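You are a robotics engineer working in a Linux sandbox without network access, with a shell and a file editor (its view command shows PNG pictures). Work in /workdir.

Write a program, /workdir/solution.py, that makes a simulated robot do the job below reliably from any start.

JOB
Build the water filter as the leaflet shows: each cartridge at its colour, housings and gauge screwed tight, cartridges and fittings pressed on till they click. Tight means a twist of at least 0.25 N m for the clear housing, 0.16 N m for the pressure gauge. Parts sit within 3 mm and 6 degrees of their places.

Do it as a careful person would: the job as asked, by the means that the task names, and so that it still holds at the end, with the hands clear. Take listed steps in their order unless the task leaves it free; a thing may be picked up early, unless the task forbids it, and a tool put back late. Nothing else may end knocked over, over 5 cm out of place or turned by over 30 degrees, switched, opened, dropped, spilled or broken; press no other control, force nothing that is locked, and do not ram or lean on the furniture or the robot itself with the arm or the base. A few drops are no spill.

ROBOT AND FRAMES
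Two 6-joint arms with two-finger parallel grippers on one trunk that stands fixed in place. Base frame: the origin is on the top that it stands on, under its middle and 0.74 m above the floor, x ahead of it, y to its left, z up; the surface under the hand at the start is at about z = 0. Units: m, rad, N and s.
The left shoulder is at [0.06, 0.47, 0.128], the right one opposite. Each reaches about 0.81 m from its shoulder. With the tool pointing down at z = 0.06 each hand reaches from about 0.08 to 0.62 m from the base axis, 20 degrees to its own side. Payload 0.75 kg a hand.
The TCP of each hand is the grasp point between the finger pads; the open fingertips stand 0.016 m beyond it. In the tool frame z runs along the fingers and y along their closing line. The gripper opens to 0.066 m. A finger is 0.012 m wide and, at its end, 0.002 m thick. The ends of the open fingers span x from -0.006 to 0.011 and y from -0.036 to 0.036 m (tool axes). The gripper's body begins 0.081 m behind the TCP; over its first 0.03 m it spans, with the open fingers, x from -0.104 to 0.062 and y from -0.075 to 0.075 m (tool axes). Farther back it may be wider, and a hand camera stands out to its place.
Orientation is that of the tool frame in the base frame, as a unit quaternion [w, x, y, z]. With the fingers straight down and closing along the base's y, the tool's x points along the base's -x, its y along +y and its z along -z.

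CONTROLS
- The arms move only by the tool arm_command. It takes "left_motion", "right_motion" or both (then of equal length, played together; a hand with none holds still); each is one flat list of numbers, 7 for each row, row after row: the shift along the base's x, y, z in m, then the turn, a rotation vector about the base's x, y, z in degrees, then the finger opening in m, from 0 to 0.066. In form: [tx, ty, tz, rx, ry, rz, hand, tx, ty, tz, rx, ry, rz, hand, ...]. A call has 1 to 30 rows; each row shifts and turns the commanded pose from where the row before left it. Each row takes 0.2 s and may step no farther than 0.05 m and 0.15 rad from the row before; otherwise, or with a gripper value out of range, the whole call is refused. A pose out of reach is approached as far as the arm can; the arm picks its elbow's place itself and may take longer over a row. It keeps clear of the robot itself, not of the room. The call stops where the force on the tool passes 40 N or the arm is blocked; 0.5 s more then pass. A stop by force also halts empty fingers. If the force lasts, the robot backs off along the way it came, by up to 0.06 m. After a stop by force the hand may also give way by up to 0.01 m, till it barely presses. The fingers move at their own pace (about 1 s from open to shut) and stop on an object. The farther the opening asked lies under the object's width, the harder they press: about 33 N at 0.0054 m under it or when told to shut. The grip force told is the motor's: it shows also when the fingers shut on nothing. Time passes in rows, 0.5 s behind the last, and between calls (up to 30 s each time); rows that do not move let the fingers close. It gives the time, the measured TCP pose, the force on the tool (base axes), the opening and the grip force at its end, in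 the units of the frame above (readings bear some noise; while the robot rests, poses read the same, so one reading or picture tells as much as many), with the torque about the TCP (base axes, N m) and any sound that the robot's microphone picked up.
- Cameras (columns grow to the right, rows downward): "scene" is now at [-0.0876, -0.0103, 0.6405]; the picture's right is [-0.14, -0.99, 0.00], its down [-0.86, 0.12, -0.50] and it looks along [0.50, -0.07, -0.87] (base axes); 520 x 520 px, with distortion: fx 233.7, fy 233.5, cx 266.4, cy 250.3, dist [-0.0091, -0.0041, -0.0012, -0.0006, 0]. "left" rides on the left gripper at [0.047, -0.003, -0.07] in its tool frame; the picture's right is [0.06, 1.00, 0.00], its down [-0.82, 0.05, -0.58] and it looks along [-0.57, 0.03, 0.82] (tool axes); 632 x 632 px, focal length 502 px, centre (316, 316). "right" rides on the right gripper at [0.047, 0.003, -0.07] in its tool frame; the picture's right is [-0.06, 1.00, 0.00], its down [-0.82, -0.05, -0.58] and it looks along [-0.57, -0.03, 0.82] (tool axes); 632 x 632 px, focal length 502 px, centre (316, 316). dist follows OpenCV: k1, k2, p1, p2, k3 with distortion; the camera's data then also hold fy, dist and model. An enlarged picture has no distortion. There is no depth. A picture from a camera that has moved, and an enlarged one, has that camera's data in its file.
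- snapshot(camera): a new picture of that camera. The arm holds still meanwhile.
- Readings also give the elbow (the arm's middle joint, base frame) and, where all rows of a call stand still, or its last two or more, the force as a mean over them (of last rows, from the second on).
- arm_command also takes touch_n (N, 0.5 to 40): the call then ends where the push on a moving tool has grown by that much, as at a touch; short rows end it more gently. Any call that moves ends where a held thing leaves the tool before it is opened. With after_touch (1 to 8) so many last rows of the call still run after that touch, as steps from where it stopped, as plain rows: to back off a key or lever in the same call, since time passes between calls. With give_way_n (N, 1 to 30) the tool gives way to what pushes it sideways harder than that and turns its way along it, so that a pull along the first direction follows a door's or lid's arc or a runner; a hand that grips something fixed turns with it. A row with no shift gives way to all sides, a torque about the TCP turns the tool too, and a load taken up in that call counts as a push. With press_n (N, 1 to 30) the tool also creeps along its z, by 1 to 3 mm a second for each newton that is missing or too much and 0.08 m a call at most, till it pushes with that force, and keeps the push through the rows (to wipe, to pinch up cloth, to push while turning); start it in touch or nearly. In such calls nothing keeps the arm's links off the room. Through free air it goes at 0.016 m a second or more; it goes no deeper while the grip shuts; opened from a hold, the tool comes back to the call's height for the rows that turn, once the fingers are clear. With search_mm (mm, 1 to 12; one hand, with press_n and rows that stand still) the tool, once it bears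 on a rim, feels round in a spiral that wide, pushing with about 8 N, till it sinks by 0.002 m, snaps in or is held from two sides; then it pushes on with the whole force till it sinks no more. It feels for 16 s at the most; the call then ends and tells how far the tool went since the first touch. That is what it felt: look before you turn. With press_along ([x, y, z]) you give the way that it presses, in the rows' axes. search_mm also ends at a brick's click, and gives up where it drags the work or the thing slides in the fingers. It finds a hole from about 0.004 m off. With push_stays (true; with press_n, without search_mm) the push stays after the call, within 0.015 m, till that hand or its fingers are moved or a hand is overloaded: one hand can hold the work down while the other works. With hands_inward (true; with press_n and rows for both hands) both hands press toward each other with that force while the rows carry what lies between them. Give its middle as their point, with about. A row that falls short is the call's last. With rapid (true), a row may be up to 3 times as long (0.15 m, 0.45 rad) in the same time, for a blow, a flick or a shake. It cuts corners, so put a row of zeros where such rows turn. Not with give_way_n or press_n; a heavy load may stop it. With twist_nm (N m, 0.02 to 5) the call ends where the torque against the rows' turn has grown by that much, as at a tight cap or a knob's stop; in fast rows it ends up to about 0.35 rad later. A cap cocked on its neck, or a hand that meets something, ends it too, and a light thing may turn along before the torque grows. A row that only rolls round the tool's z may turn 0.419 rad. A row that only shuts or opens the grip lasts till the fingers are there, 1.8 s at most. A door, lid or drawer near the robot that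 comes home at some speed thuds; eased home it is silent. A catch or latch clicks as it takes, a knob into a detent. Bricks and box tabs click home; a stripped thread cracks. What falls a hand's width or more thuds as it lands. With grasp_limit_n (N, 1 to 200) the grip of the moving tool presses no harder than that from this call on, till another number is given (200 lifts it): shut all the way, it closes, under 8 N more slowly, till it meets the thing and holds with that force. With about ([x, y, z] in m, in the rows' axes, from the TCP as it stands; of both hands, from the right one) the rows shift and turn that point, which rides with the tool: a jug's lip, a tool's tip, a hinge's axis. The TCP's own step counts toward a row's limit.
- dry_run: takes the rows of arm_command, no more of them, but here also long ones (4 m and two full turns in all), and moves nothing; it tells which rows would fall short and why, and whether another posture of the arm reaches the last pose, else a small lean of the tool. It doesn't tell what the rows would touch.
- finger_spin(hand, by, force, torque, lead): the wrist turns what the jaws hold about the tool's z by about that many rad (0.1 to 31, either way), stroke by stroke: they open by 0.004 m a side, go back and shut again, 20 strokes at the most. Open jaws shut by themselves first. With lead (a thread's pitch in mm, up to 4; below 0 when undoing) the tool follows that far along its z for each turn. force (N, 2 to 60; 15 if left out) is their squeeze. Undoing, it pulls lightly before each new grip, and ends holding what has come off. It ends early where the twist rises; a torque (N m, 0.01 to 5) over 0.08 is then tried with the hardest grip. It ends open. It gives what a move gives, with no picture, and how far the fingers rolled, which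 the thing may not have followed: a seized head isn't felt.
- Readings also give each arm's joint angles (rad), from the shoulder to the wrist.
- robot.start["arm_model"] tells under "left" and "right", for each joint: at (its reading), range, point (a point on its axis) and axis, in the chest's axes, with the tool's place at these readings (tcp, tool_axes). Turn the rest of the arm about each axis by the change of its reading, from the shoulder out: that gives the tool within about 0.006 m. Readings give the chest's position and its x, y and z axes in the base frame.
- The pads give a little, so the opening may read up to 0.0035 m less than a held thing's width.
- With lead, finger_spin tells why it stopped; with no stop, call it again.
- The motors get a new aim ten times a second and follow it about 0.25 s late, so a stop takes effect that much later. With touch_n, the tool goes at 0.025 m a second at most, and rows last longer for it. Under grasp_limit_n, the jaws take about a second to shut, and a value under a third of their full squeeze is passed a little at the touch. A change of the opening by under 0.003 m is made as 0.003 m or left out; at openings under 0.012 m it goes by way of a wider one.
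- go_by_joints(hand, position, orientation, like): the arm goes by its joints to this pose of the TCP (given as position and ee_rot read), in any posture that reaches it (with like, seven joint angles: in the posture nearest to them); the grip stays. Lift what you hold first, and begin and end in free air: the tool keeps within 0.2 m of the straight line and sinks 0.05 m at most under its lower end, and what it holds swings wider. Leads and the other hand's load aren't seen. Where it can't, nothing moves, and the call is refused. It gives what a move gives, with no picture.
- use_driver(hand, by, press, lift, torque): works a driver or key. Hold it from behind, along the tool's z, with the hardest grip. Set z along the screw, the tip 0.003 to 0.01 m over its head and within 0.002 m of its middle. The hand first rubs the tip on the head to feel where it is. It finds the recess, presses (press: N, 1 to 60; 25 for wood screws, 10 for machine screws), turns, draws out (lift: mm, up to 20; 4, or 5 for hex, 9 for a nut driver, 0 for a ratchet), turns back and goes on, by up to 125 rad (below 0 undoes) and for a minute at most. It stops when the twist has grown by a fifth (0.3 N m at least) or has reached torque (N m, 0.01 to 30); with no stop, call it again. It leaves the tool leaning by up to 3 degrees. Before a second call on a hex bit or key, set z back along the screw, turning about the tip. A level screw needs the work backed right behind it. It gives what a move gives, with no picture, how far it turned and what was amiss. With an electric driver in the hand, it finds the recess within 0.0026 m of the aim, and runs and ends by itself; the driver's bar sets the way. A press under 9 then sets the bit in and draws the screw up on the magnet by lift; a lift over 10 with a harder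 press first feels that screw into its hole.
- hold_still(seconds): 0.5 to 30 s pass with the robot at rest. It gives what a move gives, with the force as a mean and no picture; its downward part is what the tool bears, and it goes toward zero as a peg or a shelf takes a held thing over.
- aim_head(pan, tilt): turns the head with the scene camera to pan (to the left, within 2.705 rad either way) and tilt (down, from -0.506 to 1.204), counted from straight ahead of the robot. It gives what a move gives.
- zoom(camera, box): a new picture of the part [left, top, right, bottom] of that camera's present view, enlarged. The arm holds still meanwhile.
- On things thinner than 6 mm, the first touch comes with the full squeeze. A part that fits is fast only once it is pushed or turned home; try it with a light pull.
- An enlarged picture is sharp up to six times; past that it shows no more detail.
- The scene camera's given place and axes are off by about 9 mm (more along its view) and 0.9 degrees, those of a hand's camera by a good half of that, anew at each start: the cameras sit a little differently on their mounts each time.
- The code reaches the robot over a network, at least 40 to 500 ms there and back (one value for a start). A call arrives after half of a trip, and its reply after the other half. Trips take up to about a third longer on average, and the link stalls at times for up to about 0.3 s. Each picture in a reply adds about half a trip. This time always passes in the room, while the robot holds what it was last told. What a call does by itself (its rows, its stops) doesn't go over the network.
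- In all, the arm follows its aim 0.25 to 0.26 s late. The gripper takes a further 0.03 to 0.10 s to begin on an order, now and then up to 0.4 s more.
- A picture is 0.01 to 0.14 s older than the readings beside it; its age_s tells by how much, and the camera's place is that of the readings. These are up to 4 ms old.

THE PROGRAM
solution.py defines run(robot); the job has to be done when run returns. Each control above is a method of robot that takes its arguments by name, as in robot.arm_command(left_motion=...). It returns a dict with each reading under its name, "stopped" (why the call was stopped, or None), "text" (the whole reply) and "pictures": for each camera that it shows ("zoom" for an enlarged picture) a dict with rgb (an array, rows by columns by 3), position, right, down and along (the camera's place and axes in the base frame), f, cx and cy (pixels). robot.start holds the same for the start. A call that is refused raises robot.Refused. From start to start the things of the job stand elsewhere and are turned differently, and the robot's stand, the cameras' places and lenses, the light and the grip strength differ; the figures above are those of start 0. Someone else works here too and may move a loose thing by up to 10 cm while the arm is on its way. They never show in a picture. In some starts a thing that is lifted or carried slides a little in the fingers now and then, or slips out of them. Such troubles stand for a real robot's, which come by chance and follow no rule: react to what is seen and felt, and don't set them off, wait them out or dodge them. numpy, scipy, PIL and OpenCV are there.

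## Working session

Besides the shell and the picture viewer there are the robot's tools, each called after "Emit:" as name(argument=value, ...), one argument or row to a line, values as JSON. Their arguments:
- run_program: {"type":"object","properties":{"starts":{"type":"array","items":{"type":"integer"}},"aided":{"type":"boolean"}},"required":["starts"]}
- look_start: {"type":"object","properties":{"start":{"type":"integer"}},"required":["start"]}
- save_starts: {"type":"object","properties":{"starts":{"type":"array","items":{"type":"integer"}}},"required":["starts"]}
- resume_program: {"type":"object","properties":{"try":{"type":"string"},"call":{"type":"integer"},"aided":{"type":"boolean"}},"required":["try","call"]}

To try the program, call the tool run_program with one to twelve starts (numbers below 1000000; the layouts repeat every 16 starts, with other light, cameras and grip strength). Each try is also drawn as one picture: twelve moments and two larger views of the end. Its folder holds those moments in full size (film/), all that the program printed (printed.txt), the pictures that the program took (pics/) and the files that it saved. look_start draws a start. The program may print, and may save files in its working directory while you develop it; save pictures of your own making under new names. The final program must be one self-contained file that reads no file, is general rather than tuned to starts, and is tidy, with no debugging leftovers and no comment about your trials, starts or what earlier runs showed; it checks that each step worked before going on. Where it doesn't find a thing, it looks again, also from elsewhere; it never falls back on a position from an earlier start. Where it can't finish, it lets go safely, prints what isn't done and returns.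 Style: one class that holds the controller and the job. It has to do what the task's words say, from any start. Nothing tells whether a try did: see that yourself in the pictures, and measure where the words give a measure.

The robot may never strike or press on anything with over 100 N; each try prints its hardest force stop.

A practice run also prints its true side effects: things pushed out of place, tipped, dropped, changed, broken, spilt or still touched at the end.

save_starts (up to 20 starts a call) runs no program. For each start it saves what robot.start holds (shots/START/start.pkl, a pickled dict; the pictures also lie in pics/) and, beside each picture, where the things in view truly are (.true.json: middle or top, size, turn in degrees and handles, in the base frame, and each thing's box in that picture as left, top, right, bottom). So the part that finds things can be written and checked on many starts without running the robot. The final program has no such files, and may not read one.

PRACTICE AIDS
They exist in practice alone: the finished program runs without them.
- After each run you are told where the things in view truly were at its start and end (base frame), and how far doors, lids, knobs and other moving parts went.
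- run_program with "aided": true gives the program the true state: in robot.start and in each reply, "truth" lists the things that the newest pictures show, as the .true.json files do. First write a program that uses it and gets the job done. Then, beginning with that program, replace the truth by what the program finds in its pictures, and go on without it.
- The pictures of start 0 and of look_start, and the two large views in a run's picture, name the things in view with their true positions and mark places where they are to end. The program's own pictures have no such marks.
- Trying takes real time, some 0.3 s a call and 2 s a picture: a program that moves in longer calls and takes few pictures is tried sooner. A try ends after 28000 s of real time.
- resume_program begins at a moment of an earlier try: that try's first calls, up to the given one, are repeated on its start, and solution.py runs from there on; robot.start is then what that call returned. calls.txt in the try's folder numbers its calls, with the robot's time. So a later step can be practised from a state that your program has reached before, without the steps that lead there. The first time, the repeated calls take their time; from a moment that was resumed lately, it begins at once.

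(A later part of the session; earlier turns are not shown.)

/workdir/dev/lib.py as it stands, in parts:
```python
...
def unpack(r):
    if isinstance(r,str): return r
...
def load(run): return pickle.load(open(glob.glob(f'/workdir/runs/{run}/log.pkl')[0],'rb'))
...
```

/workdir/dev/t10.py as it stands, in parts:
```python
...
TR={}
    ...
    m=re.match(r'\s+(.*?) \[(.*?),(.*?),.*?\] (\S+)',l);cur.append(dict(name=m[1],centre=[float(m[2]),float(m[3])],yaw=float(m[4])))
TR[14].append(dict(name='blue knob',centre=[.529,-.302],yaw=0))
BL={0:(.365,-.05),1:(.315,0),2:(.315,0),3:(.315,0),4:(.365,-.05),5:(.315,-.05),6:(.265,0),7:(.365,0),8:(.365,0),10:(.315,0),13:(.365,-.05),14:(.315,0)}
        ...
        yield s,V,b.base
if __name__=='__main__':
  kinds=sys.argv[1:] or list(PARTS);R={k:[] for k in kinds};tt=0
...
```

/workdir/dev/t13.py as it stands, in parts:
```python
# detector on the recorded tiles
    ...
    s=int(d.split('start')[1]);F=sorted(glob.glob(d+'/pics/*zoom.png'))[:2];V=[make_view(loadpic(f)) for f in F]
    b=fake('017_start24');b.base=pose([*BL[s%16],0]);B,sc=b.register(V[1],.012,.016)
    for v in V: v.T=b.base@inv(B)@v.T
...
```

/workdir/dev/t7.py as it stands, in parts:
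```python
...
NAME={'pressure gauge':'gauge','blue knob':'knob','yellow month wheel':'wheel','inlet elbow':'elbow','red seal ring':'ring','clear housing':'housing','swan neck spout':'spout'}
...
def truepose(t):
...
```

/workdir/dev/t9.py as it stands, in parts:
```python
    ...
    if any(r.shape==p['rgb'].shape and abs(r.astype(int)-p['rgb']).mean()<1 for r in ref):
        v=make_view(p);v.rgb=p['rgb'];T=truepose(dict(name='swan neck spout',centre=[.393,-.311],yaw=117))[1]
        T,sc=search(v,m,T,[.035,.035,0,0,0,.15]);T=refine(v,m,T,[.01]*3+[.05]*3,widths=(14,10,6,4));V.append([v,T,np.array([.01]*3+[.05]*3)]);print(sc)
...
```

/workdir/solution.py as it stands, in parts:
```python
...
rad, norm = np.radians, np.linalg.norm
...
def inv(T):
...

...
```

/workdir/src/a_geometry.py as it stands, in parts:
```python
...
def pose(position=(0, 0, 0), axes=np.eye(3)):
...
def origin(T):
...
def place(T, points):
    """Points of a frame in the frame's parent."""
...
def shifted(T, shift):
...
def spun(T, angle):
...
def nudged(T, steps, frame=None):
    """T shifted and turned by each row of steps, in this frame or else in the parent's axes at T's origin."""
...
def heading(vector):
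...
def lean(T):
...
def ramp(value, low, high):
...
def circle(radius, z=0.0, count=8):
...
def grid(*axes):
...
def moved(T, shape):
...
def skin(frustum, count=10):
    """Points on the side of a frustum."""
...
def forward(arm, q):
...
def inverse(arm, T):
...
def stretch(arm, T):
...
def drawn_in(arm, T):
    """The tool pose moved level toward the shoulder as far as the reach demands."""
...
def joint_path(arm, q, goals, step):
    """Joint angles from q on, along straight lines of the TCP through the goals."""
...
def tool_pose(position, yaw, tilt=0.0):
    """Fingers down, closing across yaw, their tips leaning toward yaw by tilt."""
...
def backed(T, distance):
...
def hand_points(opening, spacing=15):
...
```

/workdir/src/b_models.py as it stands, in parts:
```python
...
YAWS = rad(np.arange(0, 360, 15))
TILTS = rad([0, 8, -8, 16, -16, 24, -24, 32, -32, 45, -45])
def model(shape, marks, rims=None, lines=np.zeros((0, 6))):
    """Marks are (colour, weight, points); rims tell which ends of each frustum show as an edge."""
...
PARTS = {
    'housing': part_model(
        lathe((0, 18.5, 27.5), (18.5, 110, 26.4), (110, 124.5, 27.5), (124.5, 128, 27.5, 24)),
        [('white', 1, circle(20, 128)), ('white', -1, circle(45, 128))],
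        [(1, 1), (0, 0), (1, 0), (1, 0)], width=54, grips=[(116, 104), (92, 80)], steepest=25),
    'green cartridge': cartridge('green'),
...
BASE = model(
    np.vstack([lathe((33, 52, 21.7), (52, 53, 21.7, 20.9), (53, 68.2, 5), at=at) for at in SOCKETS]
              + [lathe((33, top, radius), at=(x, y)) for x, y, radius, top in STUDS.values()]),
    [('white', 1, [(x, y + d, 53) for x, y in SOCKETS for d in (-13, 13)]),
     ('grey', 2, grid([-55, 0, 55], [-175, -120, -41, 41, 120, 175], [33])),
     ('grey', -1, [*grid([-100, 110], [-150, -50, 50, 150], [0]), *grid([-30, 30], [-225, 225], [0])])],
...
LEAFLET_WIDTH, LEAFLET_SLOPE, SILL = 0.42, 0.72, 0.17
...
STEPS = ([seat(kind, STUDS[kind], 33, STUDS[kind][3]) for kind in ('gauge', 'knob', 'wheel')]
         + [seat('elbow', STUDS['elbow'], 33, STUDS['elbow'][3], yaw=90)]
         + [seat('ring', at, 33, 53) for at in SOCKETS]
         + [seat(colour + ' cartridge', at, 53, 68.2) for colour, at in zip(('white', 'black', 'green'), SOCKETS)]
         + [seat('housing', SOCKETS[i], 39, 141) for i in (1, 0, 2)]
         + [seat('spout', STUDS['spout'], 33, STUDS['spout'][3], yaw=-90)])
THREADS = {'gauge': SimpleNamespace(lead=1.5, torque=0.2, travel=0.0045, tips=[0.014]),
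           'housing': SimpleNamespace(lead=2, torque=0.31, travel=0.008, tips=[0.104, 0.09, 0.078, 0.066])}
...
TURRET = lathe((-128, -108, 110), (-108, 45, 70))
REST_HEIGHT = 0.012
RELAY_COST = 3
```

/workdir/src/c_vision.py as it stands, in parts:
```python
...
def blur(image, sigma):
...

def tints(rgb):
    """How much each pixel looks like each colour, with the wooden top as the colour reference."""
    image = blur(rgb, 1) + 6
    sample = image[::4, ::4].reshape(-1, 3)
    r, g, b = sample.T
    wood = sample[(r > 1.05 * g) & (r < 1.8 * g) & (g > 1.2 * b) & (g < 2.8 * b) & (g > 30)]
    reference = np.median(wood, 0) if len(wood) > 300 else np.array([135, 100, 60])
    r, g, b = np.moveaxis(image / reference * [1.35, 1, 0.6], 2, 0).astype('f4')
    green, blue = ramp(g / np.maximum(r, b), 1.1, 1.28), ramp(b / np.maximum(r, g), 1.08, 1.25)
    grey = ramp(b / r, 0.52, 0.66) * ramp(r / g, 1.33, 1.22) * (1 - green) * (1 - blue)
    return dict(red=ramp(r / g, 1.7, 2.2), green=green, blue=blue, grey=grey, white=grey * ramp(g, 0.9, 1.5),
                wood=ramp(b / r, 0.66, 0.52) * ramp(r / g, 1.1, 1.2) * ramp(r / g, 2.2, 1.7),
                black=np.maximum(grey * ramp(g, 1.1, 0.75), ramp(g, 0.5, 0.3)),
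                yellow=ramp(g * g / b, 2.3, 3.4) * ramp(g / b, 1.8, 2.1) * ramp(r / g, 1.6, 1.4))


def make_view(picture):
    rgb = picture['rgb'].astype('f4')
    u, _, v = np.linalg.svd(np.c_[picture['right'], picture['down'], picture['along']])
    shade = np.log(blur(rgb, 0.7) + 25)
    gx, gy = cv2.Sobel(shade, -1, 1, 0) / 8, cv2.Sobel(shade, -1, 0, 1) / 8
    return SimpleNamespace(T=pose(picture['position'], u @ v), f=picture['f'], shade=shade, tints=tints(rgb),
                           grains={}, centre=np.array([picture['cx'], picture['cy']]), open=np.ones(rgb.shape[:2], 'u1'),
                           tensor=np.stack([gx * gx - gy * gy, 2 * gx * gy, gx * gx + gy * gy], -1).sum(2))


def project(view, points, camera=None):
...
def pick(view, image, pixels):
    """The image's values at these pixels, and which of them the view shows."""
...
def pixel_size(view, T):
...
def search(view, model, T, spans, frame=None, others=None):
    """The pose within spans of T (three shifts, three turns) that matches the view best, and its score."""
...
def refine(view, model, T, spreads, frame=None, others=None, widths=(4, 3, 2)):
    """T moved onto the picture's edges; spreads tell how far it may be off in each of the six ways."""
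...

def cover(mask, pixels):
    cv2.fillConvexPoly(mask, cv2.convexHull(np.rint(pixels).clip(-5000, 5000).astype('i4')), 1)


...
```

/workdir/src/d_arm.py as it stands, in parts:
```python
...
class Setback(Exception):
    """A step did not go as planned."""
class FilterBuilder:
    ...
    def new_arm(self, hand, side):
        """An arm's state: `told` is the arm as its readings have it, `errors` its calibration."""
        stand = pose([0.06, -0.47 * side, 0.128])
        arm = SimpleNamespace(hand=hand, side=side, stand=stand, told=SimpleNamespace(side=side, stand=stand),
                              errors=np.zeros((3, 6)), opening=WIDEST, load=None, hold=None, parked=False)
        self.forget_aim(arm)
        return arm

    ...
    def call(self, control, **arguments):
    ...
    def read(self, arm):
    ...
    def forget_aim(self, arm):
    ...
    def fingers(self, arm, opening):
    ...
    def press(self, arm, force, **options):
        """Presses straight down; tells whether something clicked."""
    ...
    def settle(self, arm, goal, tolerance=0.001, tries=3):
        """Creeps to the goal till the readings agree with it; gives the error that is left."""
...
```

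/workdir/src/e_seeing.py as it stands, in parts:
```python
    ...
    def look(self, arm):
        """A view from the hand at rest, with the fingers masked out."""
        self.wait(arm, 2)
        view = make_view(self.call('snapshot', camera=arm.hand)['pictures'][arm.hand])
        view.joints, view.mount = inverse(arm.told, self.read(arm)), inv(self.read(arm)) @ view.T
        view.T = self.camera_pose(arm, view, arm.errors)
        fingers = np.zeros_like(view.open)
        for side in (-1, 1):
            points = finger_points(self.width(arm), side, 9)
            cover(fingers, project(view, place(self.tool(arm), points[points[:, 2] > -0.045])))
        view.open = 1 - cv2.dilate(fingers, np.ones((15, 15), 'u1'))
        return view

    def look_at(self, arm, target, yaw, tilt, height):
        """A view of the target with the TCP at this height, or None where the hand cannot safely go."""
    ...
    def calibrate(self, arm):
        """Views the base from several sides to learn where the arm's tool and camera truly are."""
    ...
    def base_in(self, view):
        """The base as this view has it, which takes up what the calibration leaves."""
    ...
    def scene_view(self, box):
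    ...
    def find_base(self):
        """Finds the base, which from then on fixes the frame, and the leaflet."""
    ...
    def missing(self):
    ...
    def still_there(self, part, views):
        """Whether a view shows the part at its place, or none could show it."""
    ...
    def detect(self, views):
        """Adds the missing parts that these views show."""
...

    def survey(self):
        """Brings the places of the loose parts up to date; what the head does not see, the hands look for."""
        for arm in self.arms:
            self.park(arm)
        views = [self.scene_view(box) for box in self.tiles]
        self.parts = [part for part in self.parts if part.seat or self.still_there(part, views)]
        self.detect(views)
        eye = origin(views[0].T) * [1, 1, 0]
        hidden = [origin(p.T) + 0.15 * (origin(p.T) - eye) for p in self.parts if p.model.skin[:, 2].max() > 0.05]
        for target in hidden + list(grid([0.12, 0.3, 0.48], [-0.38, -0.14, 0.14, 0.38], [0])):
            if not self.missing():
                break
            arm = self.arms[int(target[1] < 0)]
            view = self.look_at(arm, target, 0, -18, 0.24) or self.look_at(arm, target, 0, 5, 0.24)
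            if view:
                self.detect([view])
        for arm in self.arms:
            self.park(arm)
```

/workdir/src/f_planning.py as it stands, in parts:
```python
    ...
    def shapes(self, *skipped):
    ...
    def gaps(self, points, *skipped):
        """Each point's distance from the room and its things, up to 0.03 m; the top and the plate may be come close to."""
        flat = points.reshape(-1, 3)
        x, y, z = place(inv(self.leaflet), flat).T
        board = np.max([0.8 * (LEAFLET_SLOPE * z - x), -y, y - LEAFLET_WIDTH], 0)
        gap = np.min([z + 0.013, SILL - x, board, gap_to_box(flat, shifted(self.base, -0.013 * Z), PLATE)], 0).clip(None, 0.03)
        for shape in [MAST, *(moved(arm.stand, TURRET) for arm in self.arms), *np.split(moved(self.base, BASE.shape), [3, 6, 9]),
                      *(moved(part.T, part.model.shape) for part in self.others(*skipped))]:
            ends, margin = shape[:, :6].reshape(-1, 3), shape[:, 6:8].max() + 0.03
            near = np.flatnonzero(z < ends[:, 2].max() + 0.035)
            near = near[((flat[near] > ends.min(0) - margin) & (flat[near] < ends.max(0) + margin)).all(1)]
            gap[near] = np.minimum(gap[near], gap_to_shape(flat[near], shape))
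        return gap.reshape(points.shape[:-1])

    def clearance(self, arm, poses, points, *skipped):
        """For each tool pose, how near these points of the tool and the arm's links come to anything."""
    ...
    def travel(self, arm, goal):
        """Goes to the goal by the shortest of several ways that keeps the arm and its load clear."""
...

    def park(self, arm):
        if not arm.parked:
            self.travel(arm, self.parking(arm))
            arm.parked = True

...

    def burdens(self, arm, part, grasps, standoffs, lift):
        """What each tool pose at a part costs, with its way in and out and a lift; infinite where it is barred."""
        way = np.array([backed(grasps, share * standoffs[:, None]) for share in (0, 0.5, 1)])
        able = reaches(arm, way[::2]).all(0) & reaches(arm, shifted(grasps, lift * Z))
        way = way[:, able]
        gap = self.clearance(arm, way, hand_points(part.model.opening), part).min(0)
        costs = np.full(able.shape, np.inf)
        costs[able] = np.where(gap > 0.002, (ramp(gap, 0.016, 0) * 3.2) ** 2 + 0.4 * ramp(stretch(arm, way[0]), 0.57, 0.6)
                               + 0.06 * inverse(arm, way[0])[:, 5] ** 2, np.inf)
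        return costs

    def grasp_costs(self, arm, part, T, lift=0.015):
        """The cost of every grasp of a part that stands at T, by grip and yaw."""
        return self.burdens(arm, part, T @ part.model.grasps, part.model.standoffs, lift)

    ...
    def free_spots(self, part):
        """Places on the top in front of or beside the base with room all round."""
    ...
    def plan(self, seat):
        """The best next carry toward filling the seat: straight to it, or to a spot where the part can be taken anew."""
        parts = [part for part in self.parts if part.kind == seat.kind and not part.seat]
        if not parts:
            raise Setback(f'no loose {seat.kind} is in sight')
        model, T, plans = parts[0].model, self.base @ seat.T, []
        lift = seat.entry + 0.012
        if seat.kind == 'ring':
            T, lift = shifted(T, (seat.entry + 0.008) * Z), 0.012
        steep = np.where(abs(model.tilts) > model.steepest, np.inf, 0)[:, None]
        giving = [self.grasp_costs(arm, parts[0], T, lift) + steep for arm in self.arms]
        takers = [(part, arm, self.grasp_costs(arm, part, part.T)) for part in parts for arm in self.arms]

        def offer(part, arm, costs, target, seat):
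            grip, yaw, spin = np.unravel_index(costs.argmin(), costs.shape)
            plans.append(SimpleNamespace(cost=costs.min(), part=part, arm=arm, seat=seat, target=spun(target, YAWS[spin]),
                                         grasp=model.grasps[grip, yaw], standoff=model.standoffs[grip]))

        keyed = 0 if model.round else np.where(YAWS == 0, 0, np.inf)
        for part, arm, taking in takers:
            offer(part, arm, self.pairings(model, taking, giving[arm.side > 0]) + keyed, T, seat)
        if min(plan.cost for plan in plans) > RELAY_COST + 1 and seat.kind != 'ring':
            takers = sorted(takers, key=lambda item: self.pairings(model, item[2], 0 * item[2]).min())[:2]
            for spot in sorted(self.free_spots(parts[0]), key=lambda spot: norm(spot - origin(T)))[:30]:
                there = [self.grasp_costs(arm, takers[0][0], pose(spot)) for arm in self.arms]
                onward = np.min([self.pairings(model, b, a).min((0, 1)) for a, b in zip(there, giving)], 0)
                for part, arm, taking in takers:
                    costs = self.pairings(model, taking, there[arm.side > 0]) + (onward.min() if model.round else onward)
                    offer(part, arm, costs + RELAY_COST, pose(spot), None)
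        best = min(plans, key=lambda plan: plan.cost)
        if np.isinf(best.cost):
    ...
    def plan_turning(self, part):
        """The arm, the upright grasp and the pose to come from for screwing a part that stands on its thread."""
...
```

```bash
cd /workdir && python - <<'E'
s=open('src/c_vision.py').read()
a=s.index("def tints(");b=s.index("    green, blue = ramp(")
s=s[:a]+'''def wood_colour(rgb):
    sample = rgb[::4, ::4].reshape(-1, 3) + 6.0
    r, g, b = sample.T
    wood = sample[(r > 1.05 * g) & (r < 1.8 * g) & (g > 1.2 * b) & (g < 2.8 * b) & (g > 30)]
    return np.median(wood, 0) if len(wood) > 300 else np.array([135, 100, 60])


def tints(rgb, wood):
    """How much each pixel looks like each colour, with the wooden top as the colour reference."""
    r, g, b = np.moveaxis((blur(rgb, 1) + 6) / wood * [1.35, 1, 0.6], 2, 0).astype('f4')
'''+s[b:]
s=s.replace("""def make_view(picture):
    rgb = picture['rgb'].astype('f4')
""","""def make_view(picture, wood=None):
    rgb = picture['rgb'].astype('f4')
    wood = wood_colour(rgb) if wood is None else wood
""").replace("shade=shade, tints=tints(rgb),","shade=shade, wood=wood, tints=tints(rgb, wood),")
s=s.replace('''def cover(mask, pixels):''','''def fit_ring(view, starts, spreads):
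    """The ring pose near one of the starts that runs through the red there, and the share of its length that shows red."""
    line, spreads = circle(RING_RADIUS, 0.003, 120), np.array(spreads, float)
    red = np.argwhere((view.tints['red'] > 0.5) & (view.open > 0))[:, ::-1]
    red = red[norm(red - project(view, origin(starts[0]))[0], axis=1) < 0.04 / pixel_size(view, starts[0])]
    red = red[::1 + len(red) // 500]
    if len(red) < 40:
        return starts[0], 0

    def offsets(T):
        pixels, normals = across(view, place(T, line), np.cross(Z, line) @ T[:3, :3].T)
        nearest = ((pixels ** 2).sum(1) - 2 * red @ pixels.T).argmin(1)
        return ((red - pixels[nearest]) * normals[nearest]).sum(1) * pixel_size(view, starts[0]) / 0.002

    fits = [(least_squares(lambda x: np.r_[offsets(nudged(T, x * spreads)), x], np.zeros(6), loss='cauchy', f_scale=2,
                           diff_step=None, max_nfev=25), T) for T in starts]
    fit, T = min(fits, key=lambda item: item[0].cost)
    T = nudged(T, fit.x * spreads)
    found, shown = pick(view, view.tints['red'], project(view, place(T, line)))
    return T, (found * shown).sum() / max(shown.sum(), 40)


def cover(mask, pixels):''').replace("f_scale=2,\n                           diff_step=None, max_nfev=25)","f_scale=2,\n                           max_nfev=25)")
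open('src/c_vision.py','w').write(s)
s=open('src/b_models.py').read()
s=s.replace("REST_HEIGHT = 0.012","REST_HEIGHT, RING_RADIUS, SOCKET_RADIUS = 0.012, 0.0254, 0.0217\nHOVER = 0.016")
open('src/b_models.py','w').write(s)
s=open('src/d_arm.py').read()
s=s.replace("load=None, hold=None, parked=False)","load=None, hold=None, parked=False, wood=None)")
open('src/d_arm.py','w').write(s)
s=open('src/e_seeing.py').read()
s=s.replace("""['pictures'][arm.hand])
""","""['pictures'][arm.hand], arm.wood)
        arm.wood = view.wood
""")
a=s.index("    def survey(self):")
s=s[:a]+'''    def look_over(self, target):
        """A view of a place on the top from whichever hand gets there."""
        for arm, (yaw, tilt) in itertools.product(sorted(self.arms, key=lambda arm: arm.side * target[1]),
                                                  [(0, -15), (0, 5), (60, -15), (-60, -15)]):
            if not arm.parked or all(other.parked for other in self.arms):
                view = self.look_at(arm, target, yaw, tilt, 0.24)
                if view:
                    return view
        return None

    def survey(self):
        """Brings the places of the loose parts up to date; what the head does not see well, the hands look for."""
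        self.park_all()
        views = [self.scene_view(box) for box in self.tiles]
        self.parts = [part for part in self.parts if part.seat or self.still_there(part, views)]
        known = len(self.parts)
        self.detect(views)
        for part in self.parts[known:]:
            view = None if part.model.round else self.look_over(origin(part.T) + part.model.skin.mean(0) * Z)
            if view:
                self.parts = self.others(part)
                self.detect([view])
                self.park_all()
        eye = origin(views[0].T) * [1, 1, 0]
        hidden = [origin(p.T) + 0.15 * (origin(p.T) - eye) for p in self.parts if p.model.skin[:, 2].max() > 0.05]
        for target in hidden + list(grid([0.12, 0.3, 0.48], [-0.38, -0.14, 0.14, 0.38], [0])):
            view = self.missing() and self.look_over(target)
            if view:
                self.detect([view])
                self.park_all()

    # ------------------------------------------------------------ seeing a part from close by

    def around(self, part):
        return np.vstack([self.shapes(part), moved(self.base, BASE.shape)])

    def locate(self, view, part):
        """Finds a standing part near its known place."""
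        others, spin = self.around(part), 0 if part.model.round else 1
        T, quality = search(view, part.model, part.T, [0.014, 0.014, 0, 0, 0, 0.25 * spin], others=others)
        if quality < 0.2:
            self.parts = self.others(part)
            raise Setback(f'the {part.kind} is not where it was')
        if part.kind == 'ring':
            part.T = fit_ring(view, [T], [0.003, 0.003, 0.0005, 0.005, 0.005, 0])[0]
        else:
            part.T = refine(view, part.model, T, [0.003, 0.003, 0.0002, 0, 0, 0.05 * spin], others=others)

    def check_hold(self, arm, view):
        """Finds how the load lies in the fingers now."""
        part, tool = arm.load, self.tool(arm)
        T, spin = tool @ arm.hold, 0 if part.model.round else 1
        if part.kind == 'ring':
            T, quality = fit_ring(view, [T], [0.003, 0.003, 0.003, 0.1, 0.1, 0])
        else:
            ahead = np.cross(tool[:3, 1], T[:3, 2])
            frame = pose(origin(backed(tool, -0.008)), np.c_[ahead, np.cross(T[:3, 2], ahead), T[:3, 2]])
            T, quality = search(view, part.model, T, [0.004, 0.001, 0.01, 0, 0.07, 0.12 * spin], frame)
            T = refine(view, part.model, T, [0.002, 0.0007, 0.003, 0.003, 0.03, 0.05 * spin], frame)
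        if quality < 0.15:
            raise Setback(f'the {part.kind} does not lie in the fingers as it should')
        arm.hold, part.T = inv(tool) @ T, T

    def inspect(self, arm, part):
        """Looks at a part on its seat; gives its pose in the seat's frame."""
        view = self.look(arm)
        home, spin = self.base_in(view) @ part.seat.T, 0 if part.model.round else 1
        if part.kind == 'ring':
            starts = nudged(home, [[0, 0, 0.01, 0, 0, 0], [0] * 6, [0, 0, 0.02, 0, 0, 0],
                                   *[[0, 0, 0.012, *tilt] for tilt in circle(0.35, count=6)]])
            T, quality = fit_ring(view, starts, [0.001, 0.001, 0.005, 0.1, 0.1, 0])
        else:
            others = self.around(part)
            T, quality = search(view, part.model, shifted(home, 0.005 * Z), [0.001, 0.001, 0.009, 0, 0, 0.4 * spin], others=others)
            T = refine(view, part.model, T, [0.0002, 0.0002, 0.005, 0.003, 0.003, 0.05 * spin], others=others)
        if quality < 0.15:
            self.parts = self.others(part)
            raise Setback(f'the {part.kind} is not on its seat')
        part.T = self.base @ part.seat.T @ inv(home) @ T
        return inv(home) @ T
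'''
open('src/e_seeing.py','w').write(s)
s=open('src/f_planning.py').read()
s=s.replace("-y, y - LEAFLET_WIDTH], 0)","-y - 0.03, y - LEAFLET_WIDTH], 0)")
a=s.index("    def park(self, arm):");b=s.index("    def burdens(")
s=s[:a]+'''    def park_all(self):
        for arm in self.arms:
            if not arm.parked:
                self.travel(arm, self.parking(arm))
                arm.parked = True

    @staticmethod
    def parking(arm):
        return tool_pose([0.24, -0.5 * arm.side, 0.27], 0)

'''+s[b:]
s=s.replace("def burdens(self, arm, part, grasps, standoffs, lift):","def burdens(self, arm, part, grasps, opening, standoffs, lift):")
s=s.replace("hand_points(part.model.opening), part).min(0)","hand_points(opening), part).min(0)")
s=s.replace("self.burdens(arm, part, T @ part.model.grasps, part.model.standoffs, lift)","self.burdens(arm, part, T @ part.model.grasps, part.model.opening, part.model.standoffs, lift)")
s=s.replace("lift = seat.entry + 0.012","lift = seat.entry + HOVER").replace("shifted(T, (seat.entry + 0.008) * Z), 0.012","shifted(T, (seat.entry + 0.008) * Z), HOVER - 0.008")
s+='''
    def plan_push(self, part, point, opening, yaw_costs=0):
        """The arm and the tool pose that put the fingertips on this point from above."""
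        tilts = TILTS[:7, None]
        poses = backed(tool_pose(point, YAWS, tilts), TIP)
        costs = np.array([self.burdens(arm, part, shifted(poses, 0.02 * Z), opening, np.full(len(tilts), 0.04), 0)
                          + (tilts / 0.2) ** 2 + yaw_costs for arm in self.arms])
        if np.isinf(costs.min()):
            raise Setback(f'no hand can push the {part.kind} home')
        side, tilt, yaw = np.unravel_index(costs.argmin(), costs.shape)
        return self.arms[side], poses[tilt, yaw]
'''
open('src/f_planning.py','w').write(s)
E
cat > src/g_job.py <<'E'

    # ------------------------------------------------------------ handling

    def close_in(self, arm, start, goal):
        """Goes from start to goal in ever slower stages; gives the error that is left."""
        way = forward(arm, joint_path(arm, inverse(arm, start), [goal], 0.001))
        self.move(arm, way[len(way) // 8], way[-min(17, len(way) // 2)])
        self.move(arm, way[-5], step=0.006)
        return self.settle(arm, goal)

    def approach(self, arm, part, grasp, start):
        """Brings the open fingers round a part by sight; grasp and start are tool poses in the part's frame."""
        arm.opening = part.model.opening
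        for _ in range(3):
            self.travel(arm, drawn_in(arm, part.T @ start))
            before = origin(part.T)
            self.locate(self.look(arm), part)
            if norm(origin(part.T) - before) < 0.008:
                break
        if norm(self.close_in(arm, drawn_in(arm, part.T @ start), part.T @ grasp)) > 0.005:
            self.move(arm, drawn_in(arm, part.T @ start))
            raise Setback(f'the fingers did not get round the {part.kind}')

    def holds(self, arm):
        return -0.005 < self.width(arm) - arm.load.model.width < 0.004 and self.width(arm) > 0.003

    def take(self, arm, part, grasp, standoff):
        self.approach(arm, part, grasp, backed(grasp, standoff))
        self.fingers(arm, 0)
        arm.load, arm.hold = part, inv(self.tool(arm)) @ part.T
        arm.hold[1, 3] += inv(grasp)[1, 3] - arm.hold[1, 3]
        if not self.holds(arm):
            raise Setback(f'the fingers missed the {part.kind}')
        self.move(arm, drawn_in(arm, shifted(self.tool(arm), 0.015 * Z)), step=0.008)

    def carry(self, arm, target, height):
        """Brings the load to this height over the target and looks at it there; gives the view."""
        self.travel(arm, drawn_in(arm, shifted(target, height * Z) @ inv(arm.hold)))
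        view = self.look(arm)
        if not self.holds(arm):
            raise Setback(f'the {arm.load.kind} has left the fingers')
        self.check_hold(arm, view)
        return view

    def lower(self, arm, target, height, tolerance=0.001):
        """Lowers the load till its foot is at this height over the target; gives the error that is left."""
        goal = shifted(target, height * Z) @ inv(arm.hold)
        if self.tool(arm)[2, 3] > goal[2, 3] + 0.009:
            self.move(arm, shifted(goal, 0.004 * Z), step=0.006)
        return self.settle(arm, goal, tolerance)

    def release(self, arm, standoff, opening=None):
        part = arm.load
        part.T, arm.load = self.tool(arm) @ arm.hold, None
        grasp = self.tool(arm)
        self.fingers(arm, opening or part.model.opening)
        self.move(arm, drawn_in(arm, backed(grasp, 0.015)), step=0.006)
        self.move(arm, drawn_in(arm, backed(grasp, standoff)))

    def put_down(self, arm, target, standoff):
        part = arm.load
        self.carry(arm, target, HOVER)
        self.lower(arm, target, 0.001)
        self.release(arm, standoff)
        part.T = target

    # ------------------------------------------------------------ mounting

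    def mount(self, arm, seat, target, standoff):
        """Sets the load on its seat, pressing it home unless it has a thread."""
        part = arm.load
        view = self.carry(arm, target, seat.entry + HOVER)
        target = self.base_in(view) @ inv(self.base) @ target
        clicked = False
        if seat.kind == 'ring':
            self.hook_ring(arm, shifted(target, seat.entry * Z))
        else:
            self.lower(arm, target, seat.entry + 0.003)
            if seat.kind == 'housing':
                if self.lower(arm, target, seat.entry - 0.012, tolerance=0.01)[2] > 0.006:
                    self.press(arm, 6, search_mm=6)
                self.lower(arm, target, 0.018)
            clicked = self.press(arm, 8 if seat.kind in THREADS else 22, search_mm=4)
        part.seat = seat
        self.release(arm, standoff, 0.015 if seat.kind == 'ring' else None)
        part.clicked = clicked
        self.judge(arm, part)

    def hook_ring(self, arm, target):
        """Dips the ring's far side behind the socket, whose top is the target, and draws the ring back over it."""
        pads = place(target @ inv(arm.hold), 0.013 * Z)[0]
        far = (origin(target) - pads) * [1, 1, 0] / norm((origin(target) - pads)[:2])
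        target = nudged(target, [0, 0, 0, *np.cross(Z, far) * 0.13])
        tips = place(target @ inv(arm.hold), hand_points(self.width(arm)))[:, 2].min()
        height = max(target[2, 3] + 0.001 - tips, -0.003)
        self.lower(arm, shifted(target, 0.003 * far), height + 0.005, tolerance=0.0006)
        self.lower(arm, shifted(target, 0.003 * far), height, tolerance=0.0008)
        self.lower(arm, shifted(target, -0.0002 * far), height, tolerance=0.0006)

    def judge(self, arm, part):
        """Looks at a part on its seat and notes whether it is finished."""
        T = self.inspect(arm, part)
        if part.kind == 'ring':
            part.done = T[2, 3] < 0.002 and lean(T) < rad(4)
        else:
            part.done = part.clicked and T[2, 3] < 0.004

    def push_home(self, part):
        """Pushes a part down its seat with the fingertips."""
        home = self.base @ part.seat.T
        if part.kind == 'ring':
            across = 4 * np.cos(YAWS - heading(part.T[:3, 2])) ** 2
            opening, force, top = 0.047, 4, place(part.T, part.model.skin)[:, 2].max()
            arm, goal = self.plan_push(part, origin(home) + 0.008 * Z, opening, across)
            start = backed(goal, 0.06)
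        else:
            opening, force = 0.004, 24
            arm, goal = self.plan_push(part, origin(part.T) + (part.model.skin[:, 2].max() + 0.002) * Z, opening)
            start = backed(goal, 0.05)
        arm.opening = opening
        self.travel(arm, start)
        self.close_in(arm, start, goal)
        part.clicked |= self.press(arm, force)
        self.move(arm, backed(goal, 0.015), step=0.006)
        arm.opening = part.model.opening
        self.move(arm, start)
        self.judge(arm, part)

    def screw(self, part):
        """Turns a part down its thread till the twist asked for is reached."""
        thread = THREADS[part.kind]
        arm, grasp, start = self.plan_turning(part)
        self.approach(arm, part, grasp, start)
        for _ in range(3):
            reply = self.call('finger_spin', hand=arm.hand, by=22, force=30, torque=thread.torque, lead=thread.lead)
            self.forget_aim(arm)
            part.clicked = 'torque asked for' in (reply['stopped'] or '')
            if reply['stopped']:
                break
        self.move(arm, part.T @ grasp)
        self.move(arm, drawn_in(arm, part.T @ start))
        self.judge(arm, part)

    # ------------------------------------------------------------ the job

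    def advance(self, seat):
        """Does the next thing that the seat needs."""
        part = next((part for part in self.parts if part.seat is seat), None)
        if part:
            self.park_all()
            (self.screw if part.kind in THREADS else self.push_home)(part)
            return
        self.survey()
        plan = self.plan(seat)
        self.take(plan.arm, plan.part, plan.grasp, plan.standoff)
        if plan.seat:
            self.mount(plan.arm, seat, plan.target, plan.standoff)
        else:
            self.put_down(plan.arm, plan.target, plan.standoff)

    def filled(self, seat):
        return any(part.seat is seat and part.done for part in self.parts)

    def free_hands(self):
        """Sets down whatever a hand still holds."""
        for arm in self.arms:
            if arm.load and self.holds(arm):
                spots = spun(pose(self.free_spots(arm.load))[:, None], YAWS)
                costs = self.burdens(arm, arm.load, spots @ inv(arm.hold), arm.load.model.opening, np.full(len(spots), 0.06), HOVER)
                target = spots[np.unravel_index(costs.argmin(), costs.shape)]
                self.travel(arm, shifted(target, HOVER * Z) @ inv(arm.hold))
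                self.lower(arm, target, 0.001)
                self.release(arm, 0.06)
            elif arm.load:
                part = arm.load
                self.release(arm, 0.05)
                self.parts = self.others(part)

    def fill(self, seat):
        for _ in range(8):
            try:
                self.free_hands()
                self.advance(seat)
            except Setback as setback:
                print(f'{seat.kind}: {setback}')
            if self.filled(seat):
                return True
        return False

    def prepare(self):
        for arm in self.arms:
            self.move(arm, shifted(self.tool(arm), max(0.26 - self.tool(arm)[2, 3], 0) * Z), self.parking(arm))
            arm.parked = True
        self.find_base()
        self.detect([self.scene_view(box) for box in self.tiles])
        for arm in self.arms:
            self.calibrate(arm)
            self.park_all()
        self.parts = []

    def build(self):
        self.prepare()
        for seat in STEPS:
            if not self.fill(seat):
                print('not done:', seat.kind)
        self.free_hands()
        self.park_all()


def run(robot):
    FilterBuilder(robot).build()
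E
cat > dev/t14.py <<'E'
# planner on the 16 layouts, kinematic only
from t10 import *
BL.update({9:(.365,-.05),11:(.365,-.05),12:(.365,-.05),15:(.365,0)})
TR[13].append(dict(name='blue knob',centre=[.53,-.42],yaw=0));TR[15].append(dict(name='swan neck spout',centre=[.3,-.42],yaw=0))
class K(FilterBuilder):
    def joints(s,arm): return arm.q
    def width(s,arm): return arm.opening if not arm.load else arm.load.model.width
    def move(s,arm,*goals,step=.04):
        P=joint_path(arm,arm.q,goals,.01);T=forward(arm,P);arm.q=P[-1]
        pts=hand_points(s.width(arm))
        if arm.load: pts=np.vstack([pts,place(arm.hold,arm.load.model.skin)])
        g=s.clearance(arm,T,pts,arm.load,s.cur).min()
        if g<.004 and not s.quiet: s.notes.append(f'gap{g*1000:.0f}')
        if stretch(arm,T).max()>.603 or (P<LIMITS[0]-.05).any() or (P>LIMITS[1]+.05).any(): s.notes.append(f'LIM{np.degrees(P.max(0)).round()}')
def sim(s):
    b=K(SimpleNamespace(start=unpack(load('017_start24')[0][2])));b.base=pose([*BL[s],0]);b.leaflet=shifted(b.base,[.168,.11,0]);b.quiet=0
    for t in TR[s]:
        if t['name'] in NAME: k,T=truepose(t);b.parts.append(SimpleNamespace(kind=k,model=PARTS[k],T=T,seat=None,done=False))
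    out=[]
    for seat in STEPS:
        for leg in range(3):
            b.notes=[];b.cur=None
            for a in b.arms: a.q=inverse(a,b.parking(a))
            try:
                p=b.plan(seat);a=p.arm;part=p.part;a.opening=part.model.opening
                b.travel(a,drawn_in(a,part.T@backed(p.grasp,p.standoff)));b.cur=part;b.move(a,part.T@p.grasp);a.load=part;a.hold=inv(p.grasp);a.opening=0
                b.move(a,drawn_in(a,shifted(b.tool(a),.015*Z)));b.travel(a,drawn_in(a,shifted(p.target,((seat.entry if p.seat else 0)+HOVER)*Z)@p.grasp))
                a.load=None;part.T=p.target;a.q=inverse(a,backed(p.target@p.grasp,p.standoff));a.opening=part.model.opening;b.cur=None;b.travel(a,b.parking(a))
                tl=np.degrees(np.pi-lean(p.grasp));txt=f"{seat.kind[:3]}{a.hand[0].upper()}{tl:.0f}"+(f"c{p.cost:.0f}" if p.cost>2.5 else '')+('' if p.seat else f">{p.target[0,3]:.2f},{p.target[1,3]:.2f}")
                if p.seat:
                    part.seat=seat
                    if seat.kind in THREADS:
                        part.T=shifted(part.T,THREADS[seat.kind].travel*Z);ar,g,st=b.plan_turning(part);part.T=p.target
                        if seat.kind=='housing': txt+=f"/{ar.hand[0]}{np.degrees(np.pi-lean(g)):.0f}z{g[2,3]*1000:.0f}"
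                out.append(txt+''.join('!'+n for n in b.notes))
                if p.seat: break
            except Setback as e: out.append(f'[{e}]');[setattr(a,'load',None) for a in b.arms];break
    return ' '.join(out).replace('0.','.')
if __name__=='__main__':
    for s in map(int,sys.argv[1:]): t=time.time();print(s,sim(s),round(time.time()-t),flush=True)
E
cd dev && (OMP_NUM_THREADS=1 python t14.py 0 1 2 3 4 5 6 7 > o1.txt 2>&1 & OMP_NUM_THREADS=1 python t14.py 8 9 10 11 12 13 14 15 > o2.txt 2>&1; wait; cat o1.txt o2.txt)
```

```text
<string>:1056: RuntimeWarning: invalid value encountered in multiply
0 gauL0 knoR8 wheL8 elbL8 rinR8c3 rinR8c3 rinR16c4 whiL8 blaR8 greL0c3>.18,-.00 greR0 houR8/r0z120 houR0c4>.18,-.00 houL16/l0z120 houR0/r0z120 spoR0 22
1 gauL0 knoR0 wheL8 elbL8 rinL0c3!gap4 rinR8c3 rinR16c4 whiL0 blaL8 greL16 houR16/l0z120 houR0c3>.18,-.00 houL0/l0z120 houR0/r0z120 spoR0 14
2 gauL0 knoR0 wheL0 elbL0 rinL8c4 rinR0c3 rinR0c3 whiL0 blaL8 greL16 houR16/l0z120 houR0c3>.18,-.00 houL0/l0z120 houR0/r0z120 spoR0 14
3 gauL0 knoR0 wheL0 elbL8 rinL0c3!gap1!gap3 rinR8c3 rinR16c4 whiL0 blaL8 greL16 houR16/l0z120 houR0c3>.18,-.00 houL0/l0z120 houR0/r0z120 spoR0 14
4 gauL0 knoR0 wheL8 elbL8 rinR8c3 rinR8c3 rinR24c5 whiL8 blaL16 greL0c3>.18,-.00 greR0 houR8/r0z120 houR0c4>.18,-.00 houL16/l0z120 houR0/r0z120 spoR0 21
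5 gauL0 knoR0 wheL0 elbL0 rinR0c3 rinR0c3 rinR8c3 whiL0 blaR0 greL0c3>.18,-.00 greR0 houR8/r0z120 houR24/l0z120 houR0/r0z120 spoR0 16
6 gauL0 knoR0 wheL8 elbL8 rinL0c3 rinR0c3 rinR0c3 whiL0 blaL0 greL16 houR8/l0z120 houL24c3/l0z120 houR0/r0z120 spoR8c3 9
7 gauL0 knoR0 wheL0 elbL0 rinL8c3 rinR0c3 rinR8c3 whiL0 blaL8 greL0c3>.18,-.00 greR0 houR24/l2z82 houR0c3>.18,-.00 houL8/l0z120 houR8/r0z120 spoR0 20
<string>:1056: RuntimeWarning: invalid value encountered in multiply
8 gauL0 knoR0 wheL0 elbL8 rinL8c3 rinR0c3 rinR8c4 whiL0 blaL8 greL0c3>.18,-.00 greR0 houR24/l2z82 houR0c3>.18,-.00 houL8/l0z120 houR8/r0z120 spoR0 23
9 gauL0 knoR0 wheR0 elbL8 rinR8c3 rinR8c3 rinR24c5 whiL8 blaR0 greL0c3>.18,-.00 greR0 houR8/r0z120 houR0c4>.18,-.00 houL16/l0z120 houR0/r0z120 spoR24c6>.22,-.04 spoR0 28
10 gauL0 knoR0 wheL0 elbL8 rinL0c3 rinR0c3 rinR0c3 whiL0 blaL8 greL16 houR16/l0z120 houR0c3>.18,-.00 houL0/l0z120 houR8/r0z120 spoR0 14
11 gauL0 knoR0 wheL8 elbL8 rinR8c4 rinR8c4 rinR24c6!gap3!gap3 whiL8 blaR16 greL0c3>.22,.04 greR0 houR8/r0z120 houR0c4>.18,.04 houL16/l0z120 houR0/r0z120 spoR0 21
12 gauL0 knoR0 wheL8 elbL8 rinR8c3 rinR8c3 rinR24c5 whiL8 blaR16 greL0c3>.18,-.00 greR0 houR8/r0z120 houR0c4>.18,-.00 houL16/l0z120 houR0/r0z120 spoR0 20
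13 gauL0 knoR0 wheL8 elbL8 rinR8c3 rinR8c3 rinR24c5 whiL8 blaL16 greL8c3>.18,-.00 greR0 houR8/r0z120 houR0c4>.18,-.00 houL16/l0z120 houR0/r0z120 spoR0 20
14 gauL0 knoR0 wheL0 elbL8 rinL0c3 rinR0c3 rinR8c3 whiL0 blaL8 greL16 houR16/l0z120 houR0c3>.18,-.00 houL0/l0z120 houR0/r0z120 spoR0 13
15 gauL0 knoR0 wheR0 elbL0 rinL0c3 rinR8c3 rinR16c4 whiL0 blaL8 greL0c3>.18,-.00 greR0 houR24/l2z82 houR0c3>.18,-.00 houL8/l0z120 houR8/r0z120 spoR0 19
```

```bash
cd /workdir && sed -i 's/self.pairings(model, item\[2\], 0 \* item\[2\])/self.pairings(model, item[2], np.zeros_like(item[2]))/' src/f_planning.py && cat > dev/harness.py <<'E'


import pickle, time, traceback, os, copy
np.set_printoptions(precision=4, suppress=True, linewidth=150)
class Recorder:
    def __init__(s, robot): s._r = robot; s.log = []; s.start = robot.start; s.Refused = robot.Refused; s.log.append(('start', {}, s.pack(robot.start))); s.truth = robot.start.get('truth')
    def pack(s, r):
        d = dict(r); d['pictures'] = {c: dict(p, rgb=cv2.imencode('.png', p['rgb'])[1]) for c, p in r.get('pictures', {}).items()}; return d
    def __getattr__(s, name):
        def f(**kw):
            try: r = getattr(s._r, name)(**kw)
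            except s.Refused as e: s.log.append((name, kw, str(e))); raise
            s.log.append((name, kw, s.pack(r)))
            if r.get('pictures'): s.truth = r.get('truth')
            h = [l for l in r['text'].split('\n') if l.startswith(('heard', 'stopped', 'fingers rolled')) or 'first touch' in l or 'out of reach' in l]
            if h: LOG('   ', name[:4], '|'.join(x.replace('stopped in row', 'row').replace('tool went since the first touch', 'went')[:95] for x in h))
            return r
        return f
_TR = open('trace.txt', 'w'); _S = SimpleNamespace(rec=None, states={}, off=0)
def LOG(*a): print(len(_S.rec.log) - 1 + _S.off, *a, file=_TR, flush=True)
_NAME = {'gauge': 'pressure gauge', 'knob': 'blue knob', 'wheel': 'yellow month wheel', 'elbow': 'inlet elbow', 'ring': 'red seal ring', 'housing': 'clear housing', 'spout': 'swan neck spout'}
def mm(v): return '[' + ' '.join('%.1f' % (1000 * x) for x in v) + ']'
def terr(b, part, T=None):
    T = part.T if T is None else T
    B = pose([min((.265, .315, .365), key=lambda x: abs(x - b.base[0, 3])), min((0, -.05), key=lambda y: abs(y - b.base[1, 3])), 0]); T = B @ inv(b.base) @ T
    c = place(T, np.array([{'elbow': .0075, 'spout': .0255}.get(part.kind, 0), 0, part.model.skin[:, 2].max() / 2 + .0003 * (part.kind == 'ring')]))[0]
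    L = [t for t in _S.rec.truth or [] if t['name'] == _NAME.get(part.kind, part.kind)]
    if not L: return f'at{mm(c)} lean{np.degrees(lean(T)):.0f}'
    t = min(L, key=lambda t: norm(c - t['centre']))
    return f"err{mm(c - t['centre'])} lean{np.degrees(lean(T)):.0f}/{t.get('tilt')}" + ('' if part.model.round else f" dyaw{(np.degrees(heading(T[:3, 0])) - t['yaw'] + (180 if part.kind == 'spout' else 0)) % 360 - 180:.1f}")
def traced(name, fmt):
    f = getattr(FilterBuilder, name)
    def g(self, *a, **k):
        _S.q = []; r = f(self, *a, **k)
        try: LOG(' ', name, fmt(self, r, *a, **k), *['q%.2f' % q for q in _S.q[-1:]])
        except Exception as e: LOG(name, 'fmt failed', repr(e))
        return r
    setattr(FilterBuilder, name, g)
def _q(f):
    def g(*a, **k): r = f(*a, **k); _S.q.append(r[1]); return r
    return g
_S.q = []; search = _q(search); fit_ring = _q(fit_ring)
traced('locate', lambda b, r, v, p: terr(b, p))
traced('check_hold', lambda b, r, a, v: terr(b, a.load) + f' w{b.width(a):.4f}')
traced('base_in', lambda b, r, v: mm(origin(r) - origin(b.base)))
traced('inspect', lambda b, r, a, p: f'rel{mm(origin(r))} ' + terr(b, p) + ('' if p.model.round else f' yaw{np.degrees(heading(r[:3, 0])):.1f}'))
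traced('settle', lambda b, r, *a, **k: mm(r))
traced('plan', lambda b, p, s: f"{p.arm.hand} {s.kind} at {p.part.T[:2, 3].round(3)} tilt{np.degrees(np.pi - lean(p.grasp)):.0f} c{p.cost:.1f} {'seat' if p.seat else 'relay'}")
traced('calibrate', lambda b, r, a: f'{a.hand} {np.degrees(a.errors[0]).round(1)} {mm(a.errors[1, :3])} {mm(a.errors[2, :3])}')
traced('survey', lambda b, r: f'missing {b.missing()}')
_adv = FilterBuilder.advance
def _advance(self, seat):
    d = {k: v for k, v in self.__dict__.items() if k not in ('robot', 'reading', 'parts')}
    d['parts'] = [dict(vars(p), model=None, seat=None if p.seat is None else [s is p.seat for s in STEPS].index(True)) for p in self.parts]
    _S.states[len(_S.rec.log) - 1 + _S.off] = pickle.dumps(d)
    LOG('==', seat.kind, 't%.0f cpu%.0f' % (self.reading['t'], time.process_time()))
    try: _adv(self, seat)
    except Setback as e: LOG('SETBACK', e); raise
FilterBuilder.advance = _advance
if 'RESUME' in globals():
    def _prepare(self):
        d = pickle.loads(pickle.load(open(f'/workdir/runs/{RESUME[0]}/states.pkl', 'rb'))[RESUME[1]]); _S.off = RESUME[1]
        d['parts'] = [SimpleNamespace(**dict(p, model=PARTS[p['kind']], seat=None if p['seat'] is None else STEPS[p['seat']])) for p in d['parts']]
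        self.__dict__.update(d)
    FilterBuilder.prepare = _prepare
_run = run
def run(robot):
    _S.rec = rec = Recorder(robot); t = time.process_time()
    try: _run(rec)
    except Exception: print(traceback.format_exc()[-700:])
    finally: pickle.dump(rec.log, open('log.pkl', 'wb')); pickle.dump(_S.states, open('states.pkl', 'wb')); print('cpu %.0f' % (time.process_time() - t))
E
cat > dev/mk.sh <<'E'
#!/bin/bash
# mk.sh [extra python lines]  -> dev solution with harness
cd /workdir; (cat src/*.py; echo; echo "$1"; cat dev/harness.py) > solution.py; python -c "import ast;ast.parse(open('/workdir/solution.py').read())" && wc -l solution.py
E
chmod +x dev/mk.sh; python - <<'E'
s=open('/workdir/src/g_job.py').read()
s=s.replace("""        for _ in range(8):
            try:""","""        for _ in range(8):
            if self.filled(seat):
                return True
            try:""").replace("""            if self.filled(seat):
                return True
        return False
""","""        return self.filled(seat)
""")
open('/workdir/src/g_job.py','w').write(s)
E
sed -i 's/for _ in range(8):/for _ in range(4):/' src/g_job.py; dev/mk.sh
```

```text
1377 solution.py
```

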